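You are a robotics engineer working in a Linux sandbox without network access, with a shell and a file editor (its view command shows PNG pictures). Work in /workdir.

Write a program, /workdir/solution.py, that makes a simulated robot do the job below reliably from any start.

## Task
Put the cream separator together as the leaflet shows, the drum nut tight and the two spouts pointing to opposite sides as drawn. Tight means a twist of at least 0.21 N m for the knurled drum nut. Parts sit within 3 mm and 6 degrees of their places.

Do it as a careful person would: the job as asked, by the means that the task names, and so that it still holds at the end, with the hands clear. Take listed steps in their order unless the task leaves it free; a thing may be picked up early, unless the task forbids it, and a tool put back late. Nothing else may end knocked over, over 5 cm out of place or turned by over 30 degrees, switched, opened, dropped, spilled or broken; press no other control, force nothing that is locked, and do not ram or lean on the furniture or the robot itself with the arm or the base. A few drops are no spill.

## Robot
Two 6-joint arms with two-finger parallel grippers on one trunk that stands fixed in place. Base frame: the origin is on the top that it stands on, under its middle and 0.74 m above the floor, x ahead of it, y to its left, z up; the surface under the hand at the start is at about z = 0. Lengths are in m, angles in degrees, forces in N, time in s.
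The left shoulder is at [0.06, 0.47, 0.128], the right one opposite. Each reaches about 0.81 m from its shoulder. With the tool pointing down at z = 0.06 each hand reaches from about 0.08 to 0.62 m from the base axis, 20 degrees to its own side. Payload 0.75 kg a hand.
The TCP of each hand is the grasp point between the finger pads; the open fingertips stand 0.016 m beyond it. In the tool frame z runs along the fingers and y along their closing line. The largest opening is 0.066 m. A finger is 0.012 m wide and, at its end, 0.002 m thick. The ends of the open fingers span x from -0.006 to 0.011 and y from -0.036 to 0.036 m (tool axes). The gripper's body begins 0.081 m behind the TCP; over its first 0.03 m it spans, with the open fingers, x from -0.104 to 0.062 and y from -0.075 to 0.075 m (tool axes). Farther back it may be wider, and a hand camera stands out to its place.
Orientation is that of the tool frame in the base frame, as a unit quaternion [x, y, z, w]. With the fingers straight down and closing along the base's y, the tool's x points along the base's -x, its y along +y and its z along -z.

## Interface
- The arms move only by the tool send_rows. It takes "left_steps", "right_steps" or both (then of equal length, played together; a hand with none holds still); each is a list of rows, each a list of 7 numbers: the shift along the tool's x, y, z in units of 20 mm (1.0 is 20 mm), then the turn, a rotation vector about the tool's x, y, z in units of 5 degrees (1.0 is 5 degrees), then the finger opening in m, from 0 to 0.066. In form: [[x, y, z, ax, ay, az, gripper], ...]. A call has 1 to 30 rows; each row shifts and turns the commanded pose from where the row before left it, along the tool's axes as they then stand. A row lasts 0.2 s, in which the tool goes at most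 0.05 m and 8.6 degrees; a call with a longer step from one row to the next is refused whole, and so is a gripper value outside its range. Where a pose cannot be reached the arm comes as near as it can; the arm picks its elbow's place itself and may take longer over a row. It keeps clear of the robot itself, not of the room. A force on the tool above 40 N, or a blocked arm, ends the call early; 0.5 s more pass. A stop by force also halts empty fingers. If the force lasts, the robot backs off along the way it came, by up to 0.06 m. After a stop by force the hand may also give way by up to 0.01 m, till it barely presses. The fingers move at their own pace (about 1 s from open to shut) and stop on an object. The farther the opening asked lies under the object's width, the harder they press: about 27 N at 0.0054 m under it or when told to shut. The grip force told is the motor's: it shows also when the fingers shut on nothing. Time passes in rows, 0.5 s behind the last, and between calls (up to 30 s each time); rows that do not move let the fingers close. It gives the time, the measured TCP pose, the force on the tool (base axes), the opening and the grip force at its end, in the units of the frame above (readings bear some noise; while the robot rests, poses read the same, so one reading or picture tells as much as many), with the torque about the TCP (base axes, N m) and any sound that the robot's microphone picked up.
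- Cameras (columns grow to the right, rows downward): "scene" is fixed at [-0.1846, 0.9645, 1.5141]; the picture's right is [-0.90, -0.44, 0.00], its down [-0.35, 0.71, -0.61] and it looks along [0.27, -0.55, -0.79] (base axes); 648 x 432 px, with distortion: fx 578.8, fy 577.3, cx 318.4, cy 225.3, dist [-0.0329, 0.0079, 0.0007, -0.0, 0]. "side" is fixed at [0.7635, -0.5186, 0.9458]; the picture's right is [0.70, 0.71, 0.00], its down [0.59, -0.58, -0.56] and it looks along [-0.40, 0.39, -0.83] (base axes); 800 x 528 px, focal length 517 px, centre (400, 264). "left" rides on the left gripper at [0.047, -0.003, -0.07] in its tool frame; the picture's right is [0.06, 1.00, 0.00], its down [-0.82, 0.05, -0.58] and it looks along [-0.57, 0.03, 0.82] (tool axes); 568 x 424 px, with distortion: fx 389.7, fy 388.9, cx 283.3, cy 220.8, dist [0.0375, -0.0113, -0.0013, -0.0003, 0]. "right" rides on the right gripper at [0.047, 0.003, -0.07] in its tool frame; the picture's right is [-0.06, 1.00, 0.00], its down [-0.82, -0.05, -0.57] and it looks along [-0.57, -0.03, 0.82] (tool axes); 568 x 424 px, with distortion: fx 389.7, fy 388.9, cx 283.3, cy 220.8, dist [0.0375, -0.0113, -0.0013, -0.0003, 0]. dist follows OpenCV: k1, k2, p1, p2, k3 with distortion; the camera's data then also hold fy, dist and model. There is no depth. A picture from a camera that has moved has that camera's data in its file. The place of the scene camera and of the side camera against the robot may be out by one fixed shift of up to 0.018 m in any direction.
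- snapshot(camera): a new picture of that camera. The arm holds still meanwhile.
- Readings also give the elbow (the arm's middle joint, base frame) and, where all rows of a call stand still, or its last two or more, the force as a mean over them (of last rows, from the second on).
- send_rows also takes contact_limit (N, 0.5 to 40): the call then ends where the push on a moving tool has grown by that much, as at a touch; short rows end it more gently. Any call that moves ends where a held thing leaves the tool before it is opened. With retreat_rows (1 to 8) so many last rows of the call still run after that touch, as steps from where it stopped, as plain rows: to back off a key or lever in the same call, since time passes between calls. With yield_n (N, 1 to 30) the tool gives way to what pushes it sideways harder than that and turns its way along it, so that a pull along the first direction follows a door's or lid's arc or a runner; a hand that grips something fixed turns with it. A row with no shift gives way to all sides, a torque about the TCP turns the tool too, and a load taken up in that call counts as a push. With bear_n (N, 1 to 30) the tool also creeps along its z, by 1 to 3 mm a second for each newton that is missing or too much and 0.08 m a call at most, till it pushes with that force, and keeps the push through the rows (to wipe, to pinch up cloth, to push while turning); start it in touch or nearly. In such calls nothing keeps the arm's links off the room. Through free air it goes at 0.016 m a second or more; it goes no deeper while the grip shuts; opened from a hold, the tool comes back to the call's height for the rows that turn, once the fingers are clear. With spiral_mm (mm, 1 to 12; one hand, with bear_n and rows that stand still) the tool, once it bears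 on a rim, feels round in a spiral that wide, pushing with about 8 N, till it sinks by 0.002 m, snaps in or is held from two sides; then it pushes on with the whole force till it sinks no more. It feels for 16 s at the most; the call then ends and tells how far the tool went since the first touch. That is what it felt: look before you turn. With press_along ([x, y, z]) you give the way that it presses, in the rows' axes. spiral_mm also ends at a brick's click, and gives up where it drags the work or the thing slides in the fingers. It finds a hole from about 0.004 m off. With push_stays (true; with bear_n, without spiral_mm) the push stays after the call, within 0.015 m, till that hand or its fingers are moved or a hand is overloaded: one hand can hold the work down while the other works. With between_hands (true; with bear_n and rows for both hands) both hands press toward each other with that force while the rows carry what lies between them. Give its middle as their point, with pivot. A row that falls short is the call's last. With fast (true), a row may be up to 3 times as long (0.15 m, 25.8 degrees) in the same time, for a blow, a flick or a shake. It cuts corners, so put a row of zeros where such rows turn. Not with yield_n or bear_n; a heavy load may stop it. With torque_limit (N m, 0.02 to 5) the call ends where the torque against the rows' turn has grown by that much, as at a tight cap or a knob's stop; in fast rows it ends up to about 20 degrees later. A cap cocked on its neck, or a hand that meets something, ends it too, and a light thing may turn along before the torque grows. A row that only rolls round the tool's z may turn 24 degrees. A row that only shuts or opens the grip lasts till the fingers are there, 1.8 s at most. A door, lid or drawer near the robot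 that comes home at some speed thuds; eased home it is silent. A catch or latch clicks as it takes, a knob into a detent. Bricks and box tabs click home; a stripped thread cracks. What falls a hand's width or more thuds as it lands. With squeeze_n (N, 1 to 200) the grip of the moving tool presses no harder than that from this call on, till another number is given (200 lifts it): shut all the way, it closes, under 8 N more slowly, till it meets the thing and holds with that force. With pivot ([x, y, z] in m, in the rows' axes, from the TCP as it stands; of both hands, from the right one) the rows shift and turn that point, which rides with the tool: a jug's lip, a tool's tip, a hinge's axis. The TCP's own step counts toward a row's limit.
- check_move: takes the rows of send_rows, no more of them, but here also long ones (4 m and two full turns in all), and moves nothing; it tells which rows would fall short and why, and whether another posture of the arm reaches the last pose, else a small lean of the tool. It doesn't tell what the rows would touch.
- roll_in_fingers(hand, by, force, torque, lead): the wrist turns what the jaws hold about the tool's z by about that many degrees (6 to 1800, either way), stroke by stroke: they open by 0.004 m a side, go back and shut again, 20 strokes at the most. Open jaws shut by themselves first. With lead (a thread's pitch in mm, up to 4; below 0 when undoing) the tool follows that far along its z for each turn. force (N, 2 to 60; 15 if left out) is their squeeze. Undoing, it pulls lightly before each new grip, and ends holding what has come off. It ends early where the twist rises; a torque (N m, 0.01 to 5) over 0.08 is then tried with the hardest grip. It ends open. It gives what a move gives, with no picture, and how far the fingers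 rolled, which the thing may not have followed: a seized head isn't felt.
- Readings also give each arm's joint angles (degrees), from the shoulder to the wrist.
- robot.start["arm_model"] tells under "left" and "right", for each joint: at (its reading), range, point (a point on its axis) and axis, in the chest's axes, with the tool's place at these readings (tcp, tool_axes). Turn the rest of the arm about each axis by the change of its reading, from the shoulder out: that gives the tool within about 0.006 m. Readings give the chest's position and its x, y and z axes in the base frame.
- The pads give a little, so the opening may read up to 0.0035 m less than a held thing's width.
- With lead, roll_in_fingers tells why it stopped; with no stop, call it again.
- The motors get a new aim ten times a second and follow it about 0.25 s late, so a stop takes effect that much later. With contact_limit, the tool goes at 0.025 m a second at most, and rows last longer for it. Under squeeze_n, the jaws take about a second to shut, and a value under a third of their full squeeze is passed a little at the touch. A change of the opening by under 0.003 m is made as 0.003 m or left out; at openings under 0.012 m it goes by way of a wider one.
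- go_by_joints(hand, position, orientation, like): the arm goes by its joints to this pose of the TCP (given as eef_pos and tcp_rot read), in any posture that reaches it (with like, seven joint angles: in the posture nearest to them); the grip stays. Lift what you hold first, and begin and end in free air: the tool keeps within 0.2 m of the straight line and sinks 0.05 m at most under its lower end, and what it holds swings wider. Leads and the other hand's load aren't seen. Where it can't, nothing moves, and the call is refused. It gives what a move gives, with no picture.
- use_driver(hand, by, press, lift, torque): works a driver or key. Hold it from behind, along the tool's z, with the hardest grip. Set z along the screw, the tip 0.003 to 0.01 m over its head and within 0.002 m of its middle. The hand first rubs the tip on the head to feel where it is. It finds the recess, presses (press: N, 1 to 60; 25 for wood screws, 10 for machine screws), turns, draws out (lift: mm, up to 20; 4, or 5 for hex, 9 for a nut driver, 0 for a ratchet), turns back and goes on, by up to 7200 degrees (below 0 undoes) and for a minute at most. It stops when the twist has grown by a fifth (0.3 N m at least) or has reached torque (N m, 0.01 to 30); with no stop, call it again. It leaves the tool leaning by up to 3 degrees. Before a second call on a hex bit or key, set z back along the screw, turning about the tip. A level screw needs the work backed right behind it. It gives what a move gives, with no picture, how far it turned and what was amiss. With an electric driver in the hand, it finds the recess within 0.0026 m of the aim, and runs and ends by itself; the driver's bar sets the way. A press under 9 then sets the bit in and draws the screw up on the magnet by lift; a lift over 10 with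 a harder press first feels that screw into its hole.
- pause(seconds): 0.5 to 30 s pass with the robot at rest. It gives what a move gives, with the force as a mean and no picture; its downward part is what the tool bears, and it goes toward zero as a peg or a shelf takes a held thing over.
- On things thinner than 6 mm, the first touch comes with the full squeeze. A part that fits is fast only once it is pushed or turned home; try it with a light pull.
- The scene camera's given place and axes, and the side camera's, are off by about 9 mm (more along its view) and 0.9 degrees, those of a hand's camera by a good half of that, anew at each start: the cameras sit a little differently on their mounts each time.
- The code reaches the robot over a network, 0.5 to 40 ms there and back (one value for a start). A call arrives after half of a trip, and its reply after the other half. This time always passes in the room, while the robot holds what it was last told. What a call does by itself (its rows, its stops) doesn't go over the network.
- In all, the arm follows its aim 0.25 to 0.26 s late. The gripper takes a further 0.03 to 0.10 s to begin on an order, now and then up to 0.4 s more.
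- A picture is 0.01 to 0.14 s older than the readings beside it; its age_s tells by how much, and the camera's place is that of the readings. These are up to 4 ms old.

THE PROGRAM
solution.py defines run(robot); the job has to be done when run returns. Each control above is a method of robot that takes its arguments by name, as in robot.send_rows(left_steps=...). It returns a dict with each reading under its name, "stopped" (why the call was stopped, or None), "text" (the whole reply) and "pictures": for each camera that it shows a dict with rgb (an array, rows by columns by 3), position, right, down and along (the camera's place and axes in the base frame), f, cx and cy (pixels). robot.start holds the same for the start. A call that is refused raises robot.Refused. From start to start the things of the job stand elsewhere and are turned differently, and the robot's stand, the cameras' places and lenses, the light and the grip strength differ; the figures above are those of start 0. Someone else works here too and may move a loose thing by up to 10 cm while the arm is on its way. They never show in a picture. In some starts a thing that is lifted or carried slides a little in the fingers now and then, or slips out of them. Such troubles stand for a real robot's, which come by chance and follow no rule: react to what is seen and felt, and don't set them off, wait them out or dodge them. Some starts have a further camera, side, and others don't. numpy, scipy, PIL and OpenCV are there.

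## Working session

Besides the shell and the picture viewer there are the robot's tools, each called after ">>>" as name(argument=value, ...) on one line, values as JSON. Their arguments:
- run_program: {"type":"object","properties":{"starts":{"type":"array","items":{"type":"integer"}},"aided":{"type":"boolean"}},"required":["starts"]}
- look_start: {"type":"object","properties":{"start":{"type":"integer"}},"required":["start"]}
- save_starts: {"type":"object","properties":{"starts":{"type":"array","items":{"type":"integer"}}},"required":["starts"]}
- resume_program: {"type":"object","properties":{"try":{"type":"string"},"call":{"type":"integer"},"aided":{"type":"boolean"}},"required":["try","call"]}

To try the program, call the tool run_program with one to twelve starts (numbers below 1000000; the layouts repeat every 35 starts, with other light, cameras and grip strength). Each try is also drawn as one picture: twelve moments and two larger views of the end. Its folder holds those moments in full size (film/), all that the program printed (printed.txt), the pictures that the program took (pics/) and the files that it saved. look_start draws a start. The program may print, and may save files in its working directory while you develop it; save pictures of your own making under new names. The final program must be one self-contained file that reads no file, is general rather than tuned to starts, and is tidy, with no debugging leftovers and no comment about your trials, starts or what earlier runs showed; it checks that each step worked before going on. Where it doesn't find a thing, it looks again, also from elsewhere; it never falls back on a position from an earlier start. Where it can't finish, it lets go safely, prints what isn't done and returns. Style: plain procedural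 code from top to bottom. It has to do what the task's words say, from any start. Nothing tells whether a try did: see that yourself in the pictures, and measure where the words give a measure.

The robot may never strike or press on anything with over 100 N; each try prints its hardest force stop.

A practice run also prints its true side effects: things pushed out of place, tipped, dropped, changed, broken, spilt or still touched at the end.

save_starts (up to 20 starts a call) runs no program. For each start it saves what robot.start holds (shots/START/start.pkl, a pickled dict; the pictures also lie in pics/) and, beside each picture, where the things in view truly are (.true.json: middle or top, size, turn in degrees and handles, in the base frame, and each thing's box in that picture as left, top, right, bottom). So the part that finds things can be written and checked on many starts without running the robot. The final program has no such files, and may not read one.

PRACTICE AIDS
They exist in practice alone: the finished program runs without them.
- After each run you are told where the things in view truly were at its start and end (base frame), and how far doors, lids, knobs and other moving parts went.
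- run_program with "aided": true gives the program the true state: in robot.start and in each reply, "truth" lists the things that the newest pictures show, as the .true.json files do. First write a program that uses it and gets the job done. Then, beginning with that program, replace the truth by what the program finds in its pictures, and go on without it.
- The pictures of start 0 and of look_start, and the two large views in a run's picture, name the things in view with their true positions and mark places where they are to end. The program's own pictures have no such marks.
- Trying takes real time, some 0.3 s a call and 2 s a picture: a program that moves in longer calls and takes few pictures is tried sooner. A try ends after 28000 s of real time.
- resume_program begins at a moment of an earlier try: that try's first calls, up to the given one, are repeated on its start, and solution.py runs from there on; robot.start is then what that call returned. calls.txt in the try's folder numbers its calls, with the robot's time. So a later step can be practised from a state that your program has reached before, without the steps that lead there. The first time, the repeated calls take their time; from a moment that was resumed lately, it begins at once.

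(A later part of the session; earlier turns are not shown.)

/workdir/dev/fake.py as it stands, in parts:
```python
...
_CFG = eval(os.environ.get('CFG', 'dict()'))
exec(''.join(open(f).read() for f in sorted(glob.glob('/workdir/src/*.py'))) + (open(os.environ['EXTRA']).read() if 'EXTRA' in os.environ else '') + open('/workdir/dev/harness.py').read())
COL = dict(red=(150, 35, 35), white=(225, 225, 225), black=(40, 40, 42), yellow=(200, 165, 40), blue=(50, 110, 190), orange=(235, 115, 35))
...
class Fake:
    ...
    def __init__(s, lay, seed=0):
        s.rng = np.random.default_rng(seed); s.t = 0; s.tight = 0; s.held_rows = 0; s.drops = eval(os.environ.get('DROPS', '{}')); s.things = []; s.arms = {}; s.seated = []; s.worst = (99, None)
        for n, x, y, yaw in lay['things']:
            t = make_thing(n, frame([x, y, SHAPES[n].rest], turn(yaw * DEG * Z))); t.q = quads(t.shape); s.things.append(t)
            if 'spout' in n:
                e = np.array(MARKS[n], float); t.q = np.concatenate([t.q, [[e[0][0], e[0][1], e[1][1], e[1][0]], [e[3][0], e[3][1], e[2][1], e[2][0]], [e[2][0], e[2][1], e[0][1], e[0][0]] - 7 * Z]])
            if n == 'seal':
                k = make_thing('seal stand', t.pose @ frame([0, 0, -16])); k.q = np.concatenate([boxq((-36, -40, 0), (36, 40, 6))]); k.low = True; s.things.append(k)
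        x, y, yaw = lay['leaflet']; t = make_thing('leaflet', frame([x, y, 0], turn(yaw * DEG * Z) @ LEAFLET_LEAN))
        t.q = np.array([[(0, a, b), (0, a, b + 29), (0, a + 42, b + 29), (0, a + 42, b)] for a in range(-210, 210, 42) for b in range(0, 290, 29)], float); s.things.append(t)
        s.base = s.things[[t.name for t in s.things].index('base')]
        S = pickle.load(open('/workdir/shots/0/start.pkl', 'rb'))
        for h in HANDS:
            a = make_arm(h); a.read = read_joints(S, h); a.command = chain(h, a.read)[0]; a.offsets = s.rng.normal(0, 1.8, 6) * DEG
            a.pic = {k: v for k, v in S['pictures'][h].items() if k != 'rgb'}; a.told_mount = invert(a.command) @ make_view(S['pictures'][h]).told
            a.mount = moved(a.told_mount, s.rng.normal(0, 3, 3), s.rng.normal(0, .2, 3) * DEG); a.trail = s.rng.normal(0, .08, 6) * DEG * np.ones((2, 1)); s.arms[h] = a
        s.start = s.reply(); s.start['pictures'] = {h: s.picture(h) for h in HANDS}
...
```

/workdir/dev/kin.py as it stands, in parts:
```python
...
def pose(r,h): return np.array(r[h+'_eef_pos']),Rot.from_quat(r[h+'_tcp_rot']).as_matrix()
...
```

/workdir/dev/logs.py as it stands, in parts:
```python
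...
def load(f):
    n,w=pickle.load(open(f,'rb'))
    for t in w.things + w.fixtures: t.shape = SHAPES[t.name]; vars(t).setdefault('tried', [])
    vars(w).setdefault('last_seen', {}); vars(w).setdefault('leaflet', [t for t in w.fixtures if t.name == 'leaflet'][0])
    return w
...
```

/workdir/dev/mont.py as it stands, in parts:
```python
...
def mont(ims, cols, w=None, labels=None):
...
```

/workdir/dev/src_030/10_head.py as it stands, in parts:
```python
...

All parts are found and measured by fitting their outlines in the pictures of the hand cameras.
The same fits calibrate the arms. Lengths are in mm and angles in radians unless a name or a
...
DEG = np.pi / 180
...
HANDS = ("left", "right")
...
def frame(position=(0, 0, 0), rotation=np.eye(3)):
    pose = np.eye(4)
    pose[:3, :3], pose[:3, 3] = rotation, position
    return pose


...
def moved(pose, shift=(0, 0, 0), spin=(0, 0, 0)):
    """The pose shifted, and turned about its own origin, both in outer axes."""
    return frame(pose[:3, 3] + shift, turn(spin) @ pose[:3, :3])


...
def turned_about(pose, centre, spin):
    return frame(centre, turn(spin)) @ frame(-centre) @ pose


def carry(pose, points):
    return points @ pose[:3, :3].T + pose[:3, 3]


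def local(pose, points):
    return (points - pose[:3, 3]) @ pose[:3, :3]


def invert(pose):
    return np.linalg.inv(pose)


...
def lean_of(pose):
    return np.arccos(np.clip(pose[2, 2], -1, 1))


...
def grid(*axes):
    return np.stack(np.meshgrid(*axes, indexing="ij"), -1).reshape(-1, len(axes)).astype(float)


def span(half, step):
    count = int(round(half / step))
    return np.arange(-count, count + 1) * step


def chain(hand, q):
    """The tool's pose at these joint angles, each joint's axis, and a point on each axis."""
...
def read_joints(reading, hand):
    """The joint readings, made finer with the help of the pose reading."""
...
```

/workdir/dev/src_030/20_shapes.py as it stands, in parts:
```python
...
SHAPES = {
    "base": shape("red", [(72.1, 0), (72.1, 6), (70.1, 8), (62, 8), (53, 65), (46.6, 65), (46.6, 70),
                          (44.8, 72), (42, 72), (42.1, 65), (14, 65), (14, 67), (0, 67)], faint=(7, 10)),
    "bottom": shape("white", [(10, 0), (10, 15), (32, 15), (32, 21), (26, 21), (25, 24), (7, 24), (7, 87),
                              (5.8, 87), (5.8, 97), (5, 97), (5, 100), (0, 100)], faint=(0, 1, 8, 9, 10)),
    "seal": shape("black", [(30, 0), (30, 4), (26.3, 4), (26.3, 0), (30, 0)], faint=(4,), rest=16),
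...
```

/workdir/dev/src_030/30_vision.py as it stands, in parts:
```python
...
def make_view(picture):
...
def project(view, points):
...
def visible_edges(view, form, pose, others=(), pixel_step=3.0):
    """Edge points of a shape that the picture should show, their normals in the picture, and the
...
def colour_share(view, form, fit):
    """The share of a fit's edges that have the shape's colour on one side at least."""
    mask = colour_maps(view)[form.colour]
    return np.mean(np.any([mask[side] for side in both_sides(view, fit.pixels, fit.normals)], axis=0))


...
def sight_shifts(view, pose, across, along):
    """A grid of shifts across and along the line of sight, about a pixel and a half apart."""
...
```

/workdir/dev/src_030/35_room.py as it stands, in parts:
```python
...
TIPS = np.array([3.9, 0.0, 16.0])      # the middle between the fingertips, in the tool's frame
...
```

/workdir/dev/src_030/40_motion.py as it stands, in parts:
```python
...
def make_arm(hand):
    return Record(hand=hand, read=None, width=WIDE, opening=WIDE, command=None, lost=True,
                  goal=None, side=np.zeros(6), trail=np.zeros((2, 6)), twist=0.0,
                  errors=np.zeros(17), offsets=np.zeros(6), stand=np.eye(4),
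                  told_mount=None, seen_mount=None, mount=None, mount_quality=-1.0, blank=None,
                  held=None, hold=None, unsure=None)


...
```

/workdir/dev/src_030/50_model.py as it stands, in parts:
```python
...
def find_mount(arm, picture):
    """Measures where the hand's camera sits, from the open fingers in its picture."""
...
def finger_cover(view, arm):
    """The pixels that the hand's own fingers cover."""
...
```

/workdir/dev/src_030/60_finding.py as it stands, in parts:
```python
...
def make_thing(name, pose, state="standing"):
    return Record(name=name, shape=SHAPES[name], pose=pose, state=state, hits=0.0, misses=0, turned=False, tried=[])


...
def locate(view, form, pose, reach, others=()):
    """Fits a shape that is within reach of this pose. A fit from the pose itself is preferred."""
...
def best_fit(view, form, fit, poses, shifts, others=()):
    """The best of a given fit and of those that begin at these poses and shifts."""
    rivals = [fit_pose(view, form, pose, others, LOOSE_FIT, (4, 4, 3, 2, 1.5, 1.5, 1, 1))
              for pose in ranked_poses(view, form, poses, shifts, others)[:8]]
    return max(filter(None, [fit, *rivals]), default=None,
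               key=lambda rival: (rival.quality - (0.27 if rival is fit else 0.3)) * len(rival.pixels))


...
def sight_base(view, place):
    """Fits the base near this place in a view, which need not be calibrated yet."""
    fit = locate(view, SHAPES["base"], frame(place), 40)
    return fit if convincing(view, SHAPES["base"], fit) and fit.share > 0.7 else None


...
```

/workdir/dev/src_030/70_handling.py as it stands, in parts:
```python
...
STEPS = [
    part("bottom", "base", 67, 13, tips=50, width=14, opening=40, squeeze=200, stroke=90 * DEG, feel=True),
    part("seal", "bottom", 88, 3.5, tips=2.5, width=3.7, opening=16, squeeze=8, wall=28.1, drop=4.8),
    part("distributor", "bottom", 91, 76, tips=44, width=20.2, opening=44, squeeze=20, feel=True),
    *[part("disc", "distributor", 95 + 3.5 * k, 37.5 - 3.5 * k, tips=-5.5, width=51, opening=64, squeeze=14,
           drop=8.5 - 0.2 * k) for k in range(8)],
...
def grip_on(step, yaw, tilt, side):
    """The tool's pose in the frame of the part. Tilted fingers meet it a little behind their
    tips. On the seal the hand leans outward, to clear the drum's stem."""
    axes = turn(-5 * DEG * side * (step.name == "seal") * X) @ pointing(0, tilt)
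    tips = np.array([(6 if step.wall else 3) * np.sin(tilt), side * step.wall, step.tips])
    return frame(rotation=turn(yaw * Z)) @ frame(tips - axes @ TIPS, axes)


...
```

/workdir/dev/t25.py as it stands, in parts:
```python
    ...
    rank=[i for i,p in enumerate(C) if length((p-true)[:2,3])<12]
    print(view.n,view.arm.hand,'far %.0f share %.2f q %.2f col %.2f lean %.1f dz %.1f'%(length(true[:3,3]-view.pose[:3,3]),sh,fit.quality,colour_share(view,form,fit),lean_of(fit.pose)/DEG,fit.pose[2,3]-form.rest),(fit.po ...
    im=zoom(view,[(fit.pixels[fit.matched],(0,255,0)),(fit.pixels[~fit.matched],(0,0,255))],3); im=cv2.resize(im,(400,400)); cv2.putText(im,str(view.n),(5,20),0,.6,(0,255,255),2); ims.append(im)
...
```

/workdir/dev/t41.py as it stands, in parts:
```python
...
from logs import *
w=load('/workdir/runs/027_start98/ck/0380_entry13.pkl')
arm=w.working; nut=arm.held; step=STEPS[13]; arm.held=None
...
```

View /workdir/dev/v/a.png

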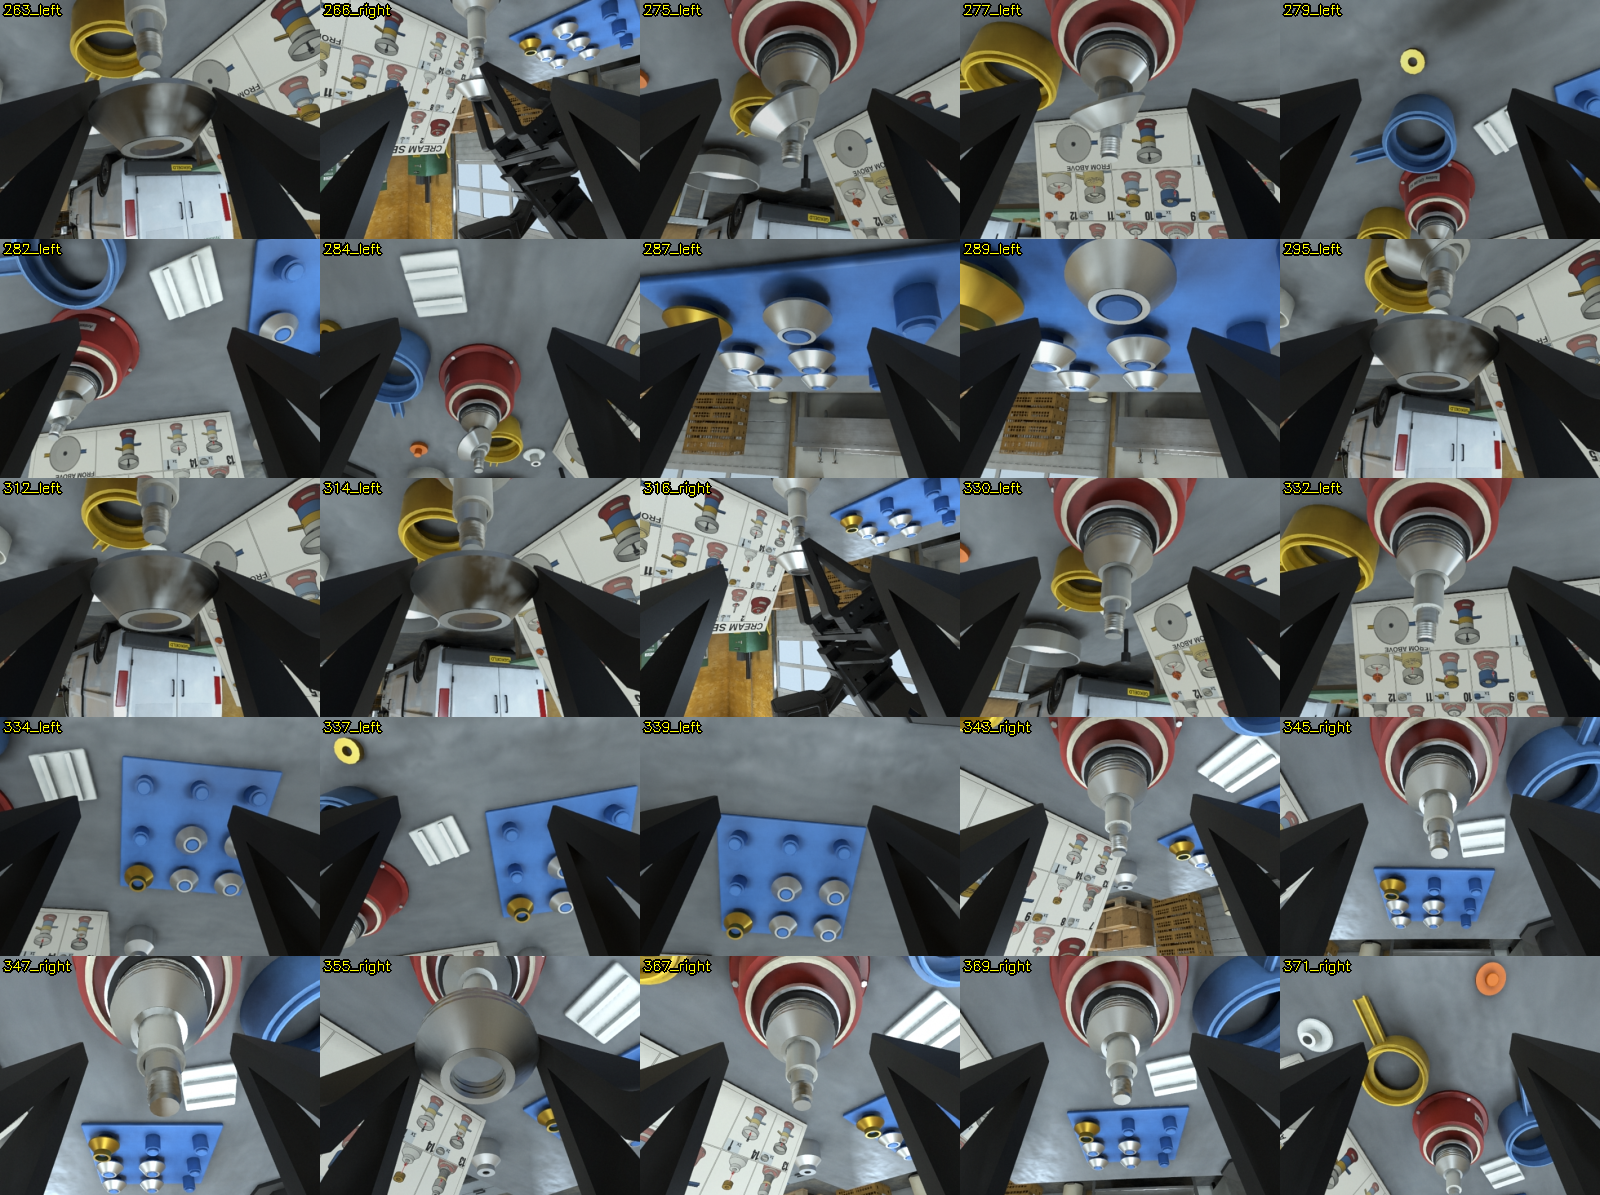

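```bash
cd /workdir; cat runs/030_start91/pics/207_left.json; cat > dev/t42.py <<'EOF'
import glob, json, sys
exec(''.join(open(f).read() for f in sorted(glob.glob('/workdir/src/*.py'))))
np.set_printoptions(precision=1, suppress=True, linewidth=200)
D='/workdir/runs/'+sys.argv[1]+'/pics/'
def pic(n):
    j=json.load(open(D+n+'.json')); j['rgb']=cv2.imread(D+n+'.png')[:,:,::-1].copy(); return j
import pickle
S=pickle.load(open('/workdir/shots/0/start.pkl','rb'))
ims=[]
arms={}
for h in HANDS:
    a=make_arm(h); a.read=read_joints(S,h)
    a.told_mount=invert(chain(h,a.read)[0])@make_view(S['pictures'][h]).told
    find_mount(a,pic('000_'+h)); arms[h]=a; print(h,a.mount_quality)
for n in sys.argv[2:]:
    a=arms[n.split('_')[1]]; a.width=50
    v=make_view(pic(n)); tool=v.told@invert(a.told_mount); v.pose=tool@a.mount; v.covered=finger_cover(v,a)
    tilt=np.pi-lean_of(tool); g=grip_on(STEPS[3],0,tilt,0)
    exp=tool@invert(g); form=SHAPES['disc']
    fit=locate(v,form,exp,3)
    sw=[tool@turned_about(invert(g),TIPS,s*Y*DEG) for s in span(28,4)]
    f2=best_fit(v,form,fit,sw,sight_shifts(v,exp,7,7))
    im=v.rgb[:,:,::-1].copy()
    for f,c in ((fit,(0,255,0)),(f2,(255,0,255))):
        hold=invert(tool)@f.pose
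        print(n,'tilt %.0f'%(tilt/DEG),'q %.2f col %.2f'%(f.quality,colour_share(v,form,f)),'tips in disc',local(hold,TIPS),'planned',carry(g,TIPS),'swing',np.cross(invert(g)[:3,2],hold[:3,2])/DEG,'tool',tool[:3,3])
        for u in (f.pixels+.5).astype(int): im[u[1],u[0]]=c
    ims.append(im[100:330,120:450])
sys.path.insert(0,'/workdir/dev'); from mont import mont
cv2.imwrite('/workdir/dev/v/a.png',mont(ims,3,520,sys.argv[2:]))
EOF
python dev/t42.py 030_start91 155_left 183_left 207_left 220_left 222_left 224_left 246_left 263_left 295_left 312_left 314_left
```

```text
{"position": [0.3671, 0.0049, 0.2286], "right": [0.803, 0.596, 0.0034], "down": [0.2305, -0.3158, 0.9204], "along": [0.5497, -0.7383, -0.391], "f": 389.7, "cx": 283.3, "cy": 220.8, "fy": 388.9, "dist": [0.0375, -0.0113, -0.0013, -0.0003, 0], "model": "radial", "age_s": 0.047}left 0.9957446808510638
right 0.987012987012987
155_left tilt 32 q 0.60 col 0.94 tips in disc [ 1.9  0.4 -7.1] planned [ 1.6  0.  -5.5] swing [ 0.3  1.4 -0.2] tool [412.4 -58.6 192.1]
155_left tilt 32 q 0.91 col 1.00 tips in disc [ 2.6 -0.  -6.6] planned [ 1.6  0.  -5.5] swing [-0.3  3.3  0.2] tool [412.4 -58.6 192.1]
183_left tilt 32 q 0.93 col 1.00 tips in disc [ 2.7  0.  -6.4] planned [ 1.6  0.  -5.5] swing [-0.   3.4  0. ] tool [412.5 -58.3 199.3]
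183_left tilt 32 q 0.93 col 1.00 tips in disc [ 2.7  0.  -6.4] planned [ 1.6  0.  -5.5] swing [-0.   3.4  0. ] tool [412.5 -58.3 199.3]
207_left tilt 32 q 0.40 col 1.00 tips in disc [ 1.2 -0.5 -8.4] planned [ 1.6  0.  -5.5] swing [ 0.8  0.6 -0.5] tool [413.5 -57.8 194. ]
207_left tilt 32 q 0.54 col 0.92 tips in disc [ 3.6 -2.2 -9.4] planned [ 1.6  0.  -5.5] swing [ 1.3  3.5 -0.8] tool [413.5 -57.8 194. ]
220_left tilt 32 q 0.40 col 0.98 tips in disc [ 4.3  0.2 -9.8] planned [ 1.6  0.  -5.5] swing [ 1.7  1.  -1.1] tool [413.2 -62.  188.4]
220_left tilt 32 q 0.51 col 0.96 tips in disc [ 1.7 -2.3 -9.7] planned [ 1.6  0.  -5.5] swing [ 1.8  1.6 -1.1] tool [413.2 -62.  188.4]
222_left tilt 27 q 0.25 col 0.84 tips in disc [ 0.9  2.1 -9.4] planned [ 1.3  0.  -5.5] swing [-0.7 -1.3  0.3] tool [414.  -59.3 196.2]
222_left tilt 27 q 0.51 col 0.99 tips in disc [ 2.5 -2.  -9.8] planned [ 1.3  0.  -5.5] swing [ 2.1  7.8 -1. ] tool [414.  -59.3 196.2]
224_left tilt 30 q 0.27 col 0.89 tips in disc [ 0.9  2.5 -8.5] planned [ 1.5  0.  -5.5] swing [ 1.1  0.4 -0.6] tool [412.8 -56.5 178. ]
224_left tilt 30 q 0.56 col 0.98 tips in disc [ 2.5 -1.7 -9.8] planned [ 1.5  0.  -5.5] swing [ 2.1  4.3 -1.3] tool [412.8 -56.5 178. ]
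246_left tilt 31 q 0.37 col 0.91 tips in disc [  4.1   0.1 -10. ] planned [ 1.6  0.  -5.5] swing [ 1.6  0.8 -1. ] tool [415.4 -59.6 189.5]
246_left tilt 31 q 0.53 col 0.90 tips in disc [ 2.4 -2.  -9.9] planned [ 1.6  0.  -5.5] swing [ 2.5  3.2 -1.5] tool [415.4 -59.6 189.5]
263_left tilt 32 q 0.25 col 0.91 tips in disc [ 2.8  2.4 -9.5] planned [ 1.6  0.  -5.5] swing [ 0.2 -0.1 -0.1] tool [414.8 -59.4 192.7]
263_left tilt 32 q 0.54 col 0.89 tips in disc [  1.6  -1.8 -10.2] planned [ 1.6  0.  -5.5] swing [ 2.7  0.3 -1.7] tool [414.8 -59.4 192.7]
295_left tilt 32 q 0.61 col 0.96 tips in disc [ 3.5  0.1 -8.7] planned [ 1.6  0.  -5.5] swing [ 0.3  1.1 -0.2] tool [412.8 -59.9 192.4]
295_left tilt 32 q 0.91 col 1.00 tips in disc [ 2.7  0.1 -8.6] planned [ 1.6  0.  -5.5] swing [ 0.1  3.5 -0.1] tool [412.8 -59.9 192.4]
312_left tilt 32 q 0.93 col 1.00 tips in disc [ 1.9  0.4 -8.5] planned [ 1.6  0.  -5.5] swing [ 1.9  0.1 -1.2] tool [415.8 -61.  191.3]
312_left tilt 32 q 0.93 col 1.00 tips in disc [ 1.9  0.4 -8.5] planned [ 1.6  0.  -5.5] swing [ 1.9  0.1 -1.2] tool [415.8 -61.  191.3]
314_left tilt 29 q 0.54 col 0.91 tips in disc [ 1.7  0.4 -8.4] planned [ 1.4  0.  -5.5] swing [ 0.5  0.7 -0.3] tool [415.1 -59.1 188.5]
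314_left tilt 29 q 0.93 col 1.00 tips in disc [ 1.7  0.3 -8.4] planned [ 1.4  0.  -5.5] swing [ 1.9  3.6 -1. ] tool [415.1 -59.1 188.5]
```

View /workdir/dev/v/a.png

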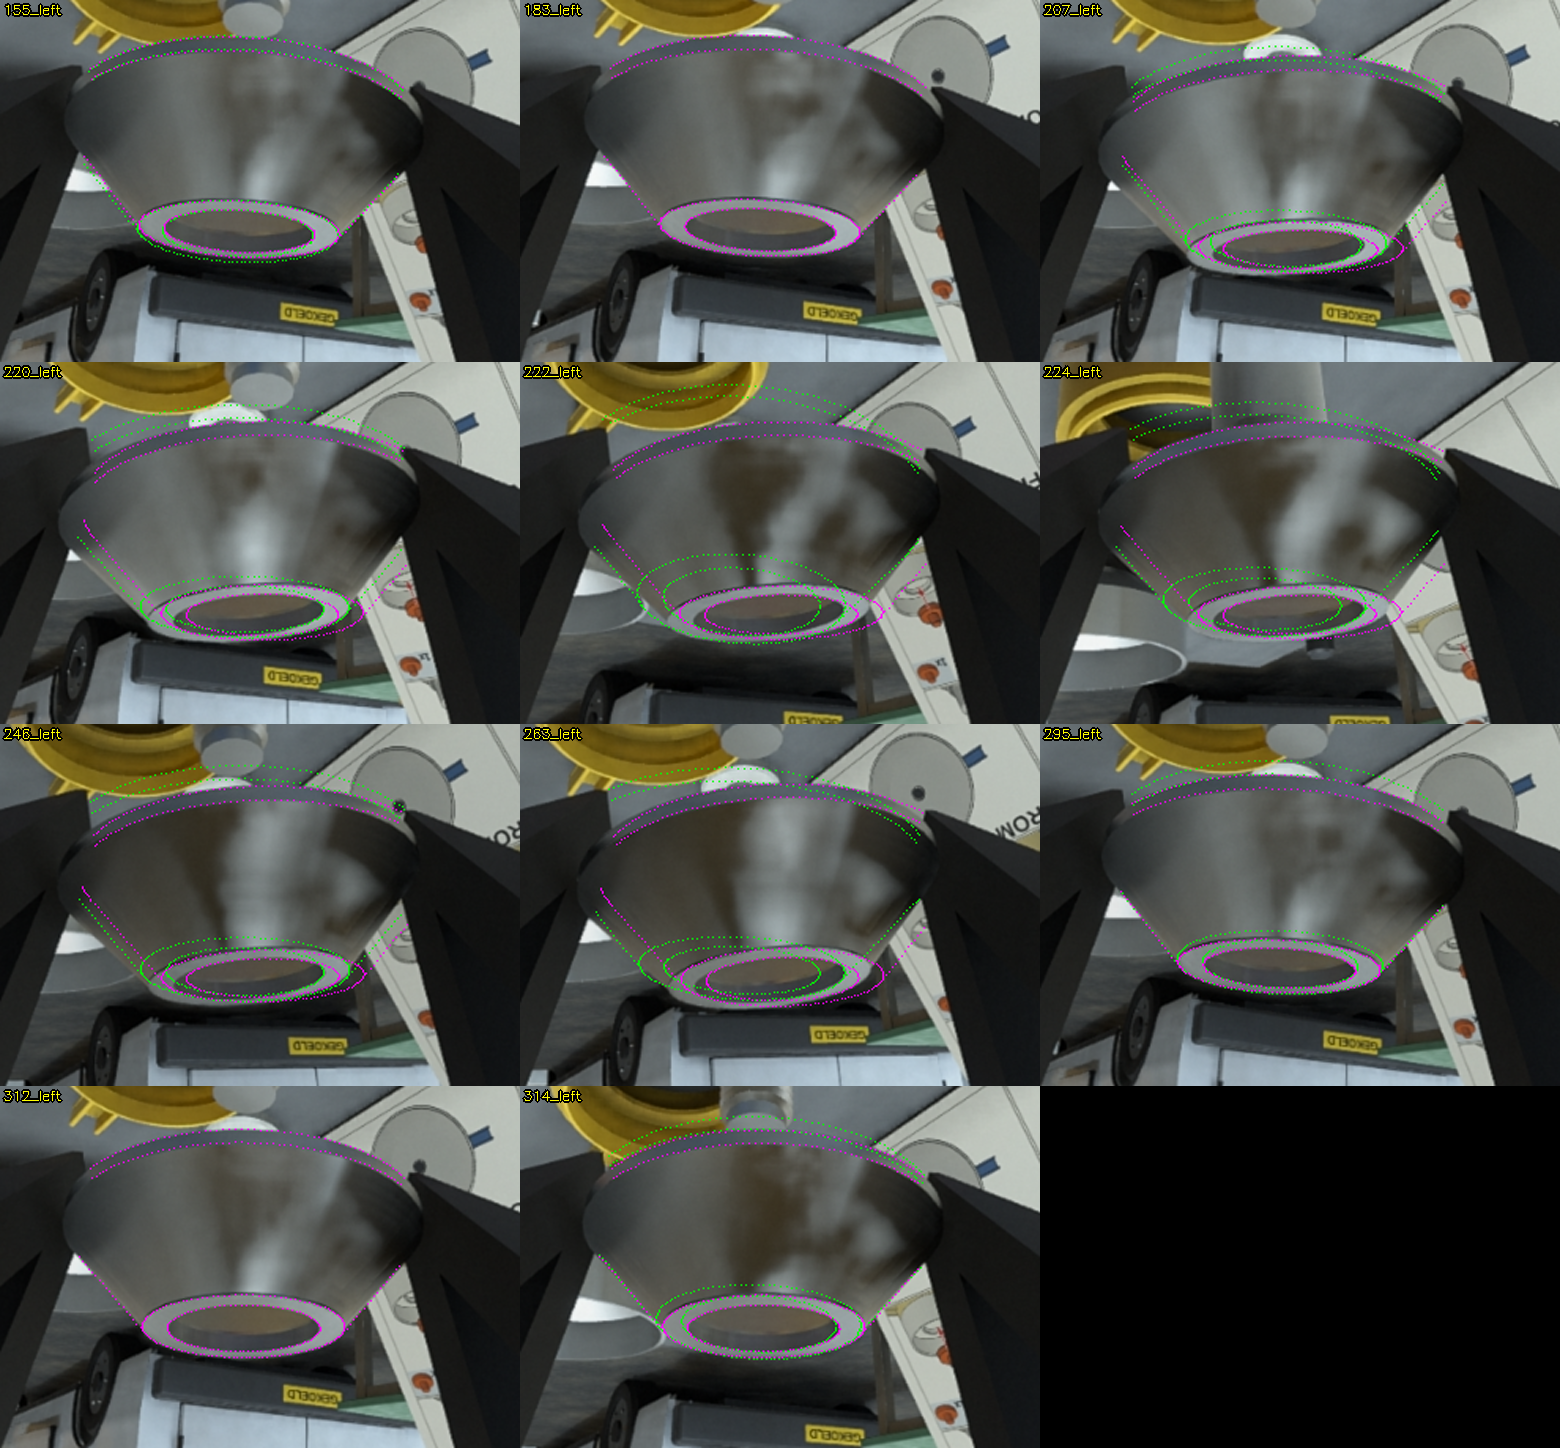

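```bash
cd /workdir; sed -e 's/sw=\[tool@turned_about(invert(g),TIPS,s\*Y\*DEG) for s in span(28,4)\]/import time; t0=time.time(); sw=[tool@turned_about(invert(g),TIPS,s) for s in grid(span(28,4),span(12,4))@[Y,np.cross(Y,invert(g)[:3,2])]*DEG]/' -e 's/    im=v.rgb\[:,:,::-1\].copy()/    print("cpu",time.time()-t0); im=v.rgb[:,:,::-1].copy()/' -e 's/for f,c in ((fit,(0,255,0)),(f2,(255,0,255)))/for f,c in ((f2,(255,0,255)),)/' dev/t42.py > dev/t43.py; python dev/t43.py 030_start91 155_left 183_left 207_left 220_left 222_left 224_left 246_left 263_left 295_left 312_left 314_left
cat > dev/t44.py <<'EOF'
exec(open('/workdir/dev/t42.py').read().split("for n in sys.argv[2:]:")[0])
import time
for n in sys.argv[2:]:
    a=arms[n.split('_')[1]]; a.width=66
    v=make_view(pic(n)); tool=v.told@invert(a.told_mount); v.pose=tool@a.mount; v.covered=finger_cover(v,a)
    b=sight_base(v,np.array([410,-70,0.])) or locate(v,SHAPES['base'],frame([410,-70,0]),40)
    base=b.pose; print('base',b.quality,base[:3,3])
    v.pose=frame([410,-70,0])@invert(base)@v.pose
    others=[make_thing(k,frame([410,-70,z])) for k,z in (('base',0),('bottom',67),('seal',88),('distributor',91),('disc',95),('disc',98.5))]
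    step=STEPS[5]; seat=frame([410,-70,step.seat]); form=SHAPES['disc']
    im=v.rgb[:,:,::-1].copy()
    for o in others:
        for u in (project(v,visible_edges(v,o.shape,o.pose,[k for k in others if k is not o])[0])+.5).astype(int): im[u[1],u[0]]=(0,255,0)
    fit=locate(v,form,seat,3,others); print('direct',fit.quality,fit.pose[:3,3])
    for lim in (24,42):
        t0=time.time()
        poses=[moved(seat,h*Z,(x*DEG,y*DEG,0)) for x,y,h in grid(span(lim,6),span(lim,6),np.arange(0,step.entry+18,10))]
        f=best_fit(v,form,fit,poses,sight_shifts(v,seat,8,6),others)
        print(n,lim,'q %.2f'%f.quality,f.pose[:3,3]-seat[:3,3],'lean',lean_of(f.pose)/DEG,len(f.pixels),time.time()-t0)
    for u in (f.pixels+.5).astype(int): im[u[1],u[0]]=(255,0,255)
    ims.append(im[0:330,120:450])
sys.path.insert(0,'/workdir/dev'); from mont import mont
cv2.imwrite('/workdir/dev/v/b.png',mont(ims,2,660,sys.argv[2:]))
EOF
python dev/t44.py 030_start91 275_left 277_left 330_left 332_left
```

```text
left 0.9957446808510638
right 0.987012987012987
cpu 0.39023613929748535
155_left tilt 32 q 0.91 col 1.00 tips in disc [ 2.6 -0.  -6.6] planned [ 1.6  0.  -5.5] swing [-0.3  3.3  0.2] tool [412.4 -58.6 192.1]
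cpu 0.38982653617858887
183_left tilt 32 q 0.93 col 1.00 tips in disc [ 2.7  0.  -6.4] planned [ 1.6  0.  -5.5] swing [-0.   3.4  0. ] tool [412.5 -58.3 199.3]
cpu 0.391664981842041
207_left tilt 32 q 0.96 col 1.00 tips in disc [ 2.7  1.2 -9.3] planned [ 1.6  0.  -5.5] swing [ 5.1  2.8 -3.2] tool [413.5 -57.8 194. ]
cpu 0.3802037239074707
220_left tilt 32 q 0.94 col 1.00 tips in disc [ 1.8  1.6 -9.7] planned [ 1.6  0.  -5.5] swing [ 5.8  1.7 -3.6] tool [413.2 -62.  188.4]
cpu 0.4088437557220459
222_left tilt 27 q 0.91 col 1.00 tips in disc [ 1.8  1.6 -9.7] planned [ 1.3  0.  -5.5] swing [ 6.1  7.1 -3. ] tool [414.  -59.3 196.2]
cpu 0.457425594329834
224_left tilt 30 q 0.96 col 1.00 tips in disc [ 1.5  1.6 -9.7] planned [ 1.5  0.  -5.5] swing [ 5.9  3.4 -3.5] tool [412.8 -56.5 178. ]
cpu 0.44641828536987305
246_left tilt 31 q 0.94 col 1.00 tips in disc [ 1.6  1.8 -9.9] planned [ 1.6  0.  -5.5] swing [ 6.3  2.3 -3.8] tool [415.4 -59.6 189.5]
cpu 0.42614078521728516
263_left tilt 32 q 0.95 col 1.00 tips in disc [  1.1   2.  -10.1] planned [ 1.6  0.  -5.5] swing [ 6.8 -0.1 -4.3] tool [414.8 -59.4 192.7]
cpu 0.41311120986938477
295_left tilt 32 q 0.91 col 1.00 tips in disc [ 2.7  0.1 -8.6] planned [ 1.6  0.  -5.5] swing [ 0.1  3.5 -0.1] tool [412.8 -59.9 192.4]
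cpu 0.42833971977233887
312_left tilt 32 q 0.93 col 1.00 tips in disc [ 1.9  0.4 -8.5] planned [ 1.6  0.  -5.5] swing [ 1.9  0.1 -1.2] tool [415.8 -61.  191.3]
cpu 0.4026467800140381
314_left tilt 29 q 0.92 col 1.00 tips in disc [ 1.7  0.4 -8.5] planned [ 1.4  0.  -5.5] swing [ 2.   3.6 -1.1] tool [415.1 -59.1 188.5]
left 0.9957446808510638
right 0.987012987012987
base 0.6410658307210031 [416.2 -49.6  -6.9]
direct 0.7755102040816326 [409.8 -70.7  97.9]
275_left 24 q 0.78 [-0.2 -0.7 -4.1] lean 0.8084849515458076 196 0.823474645614624
275_left 42 q 0.80 [-6.  -2.1 29. ] lean 32.66058596279184 260 2.2296459674835205
base 0.6022727272727273 [420.3 -48.3   0.2]
direct 0.772093023255814 [409.8 -70.1  98.4]
277_left 24 q 0.77 [-0.2 -0.1 -3.6] lean 0.7408930755128298 215 0.7888598442077637
277_left 42 q 0.77 [-0.2 -0.1 -3.6] lean 0.7408930755128298 215 2.153748035430908
base 0.6277128547579299 [416.  -49.1  -7.1]
direct 0.7844827586206896 [411.  -70.1 105.7]
330_left 24 q 0.78 [ 1.  -0.1  3.7] lean 0.3601174556894998 232 0.8690273761749268
330_left 42 q 0.78 [ 1.  -0.1  3.7] lean 0.3601174556894998 232 2.3518056869506836
base 0.6484848484848484 [420.5 -48.7   0.1]
direct 0.8558558558558559 [411.5 -70.1 105.4]
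332_left 24 q 0.86 [ 1.5 -0.1  3.4] lean 0.7693806110952857 222 0.8541038036346436
332_left 42 q 0.86 [ 1.5 -0.1  3.4] lean 0.7693806110952857 222 2.3346123695373535
```

View /workdir/dev/v/b.png

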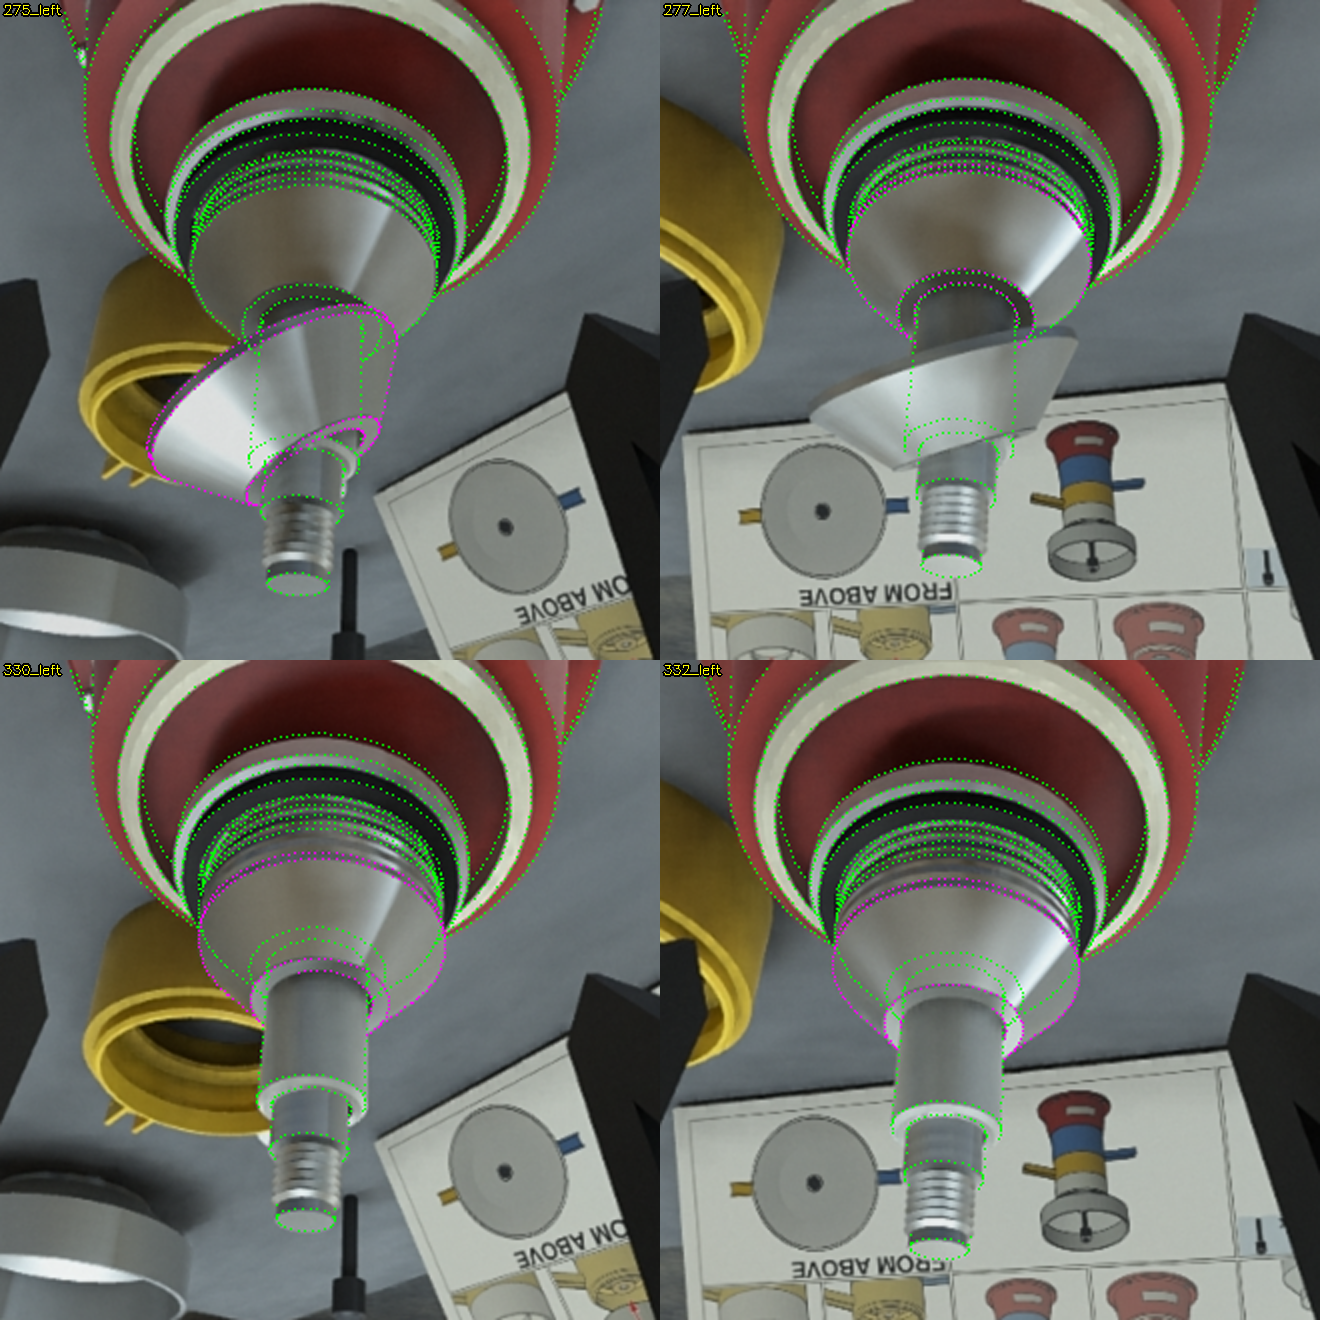

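```bash
cd /workdir; for d in runs/030_*; do echo $d $(stat -c %y $d/pics/000_left.png | cut -c12-19) $(ls -t $d/pics | head -1) $(stat -c %y $d/pics/$(ls -t $d/pics | head -1) | cut -c12-19) $(stat -c %y $d/film.png | cut -c12-19); done; for d in runs/027_* runs/025_*; do echo $d $(grep CHECKPOINT $d/notes.txt | sed -n '1p;$p' | awk '{print $1,$4,$7}' | tr '\n' ' '); done; python - <<'EOF'
import cv2,glob,sys
sys.path.insert(0,'dev'); from mont import mont
fs=[f'runs/030_start{s}/film.png' for s in (106,140,97,102,95,88,90,92,93,100,99)]
ims=[cv2.imread(f)[600:1000,20:620] for f in fs]
cv2.imwrite('dev/v/a.png',mont(ims,3,600,[f.split('/')[1] for f in fs]))
ims=[cv2.imread(sorted(glob.glob(f.replace('film.png','film/11_*')))[0]) for f in fs]
print(ims[0].shape)
cv2.imwrite('dev/v/b.png',mont(ims,3,600,[f.split('/')[1] for f in fs]))
EOF
```

```text
runs/030_start100 00:00:00 000_left.json 00:00:00 00:00:00
runs/030_start102 00:00:00 000_left.json 00:00:00 00:00:00
runs/030_start106 00:00:00 000_left.json 00:00:00 00:00:00
runs/030_start140 00:00:00 000_left.json 00:00:00 00:00:00
runs/030_start88 00:00:00 000_left.json 00:00:00 00:00:00
runs/030_start90 00:00:00 000_left.json 00:00:00 00:00:00
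runs/030_start91 00:00:00 000_left.json 00:00:00 00:00:00
runs/030_start92 00:00:00 000_left.json 00:00:00 00:00:00
runs/030_start93 00:00:00 000_left.json 00:00:00 00:00:00
runs/030_start95 00:00:00 000_left.json 00:00:00 00:00:00
runs/030_start97 00:00:00 000_left.json 00:00:00 00:00:00
runs/030_start99 00:00:00 000_left.json 00:00:00 00:00:00
runs/027_start101 53 survey 16:24:48 697 end 19:01:07
runs/027_start104 42 survey 16:23:42 698 end 19:02:06
runs/027_start107 70 survey 16:26:57 776 end 19:33:03
runs/027_start115 36 survey 16:22:41 658 end 18:38:28
runs/027_start84 61 survey 16:24:48 738 end 18:53:17
runs/027_start85 40 survey 16:24:58 718 end 18:45:54
runs/027_start86 53 survey 16:25:39 657 end 19:04:55
runs/027_start87 46 survey 16:25:05 724 end 18:53:43
runs/027_start89 72 survey 16:27:06 800 end 19:02:38
runs/027_start94 50 survey 16:24:50 674 end 18:38:29
runs/027_start96 35 survey 16:23:22 641 end 18:39:05
runs/027_start98 38 survey 16:22:50 882 end 20:54:04
runs/025_start72 72 survey 12:26:38 483 end 13:59:29
runs/025_start73 52 survey 12:23:27 697 end 14:48:01
runs/025_start74 33 survey 12:23:33 652 end 15:05:57
runs/025_start75 46 survey 12:23:35 665 end 15:02:19
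runs/025_start76 38 survey 12:22:45 652 end 15:37:45
runs/025_start77 44 survey 12:22:43 639 end 14:38:11
runs/025_start78 38 survey 12:23:51 659 end 14:51:49
runs/025_start79 38 survey 12:22:54 649 end 14:53:19
runs/025_start80 72 survey 12:26:06 598 end 14:55:25
runs/025_start81 39 survey 12:22:29 657 end 14:54:39
runs/025_start82 46 survey 12:23:35 659 end 14:48:34
runs/025_start83 70 survey 12:24:16 819 end 15:41:50
(400, 640, 3)
```

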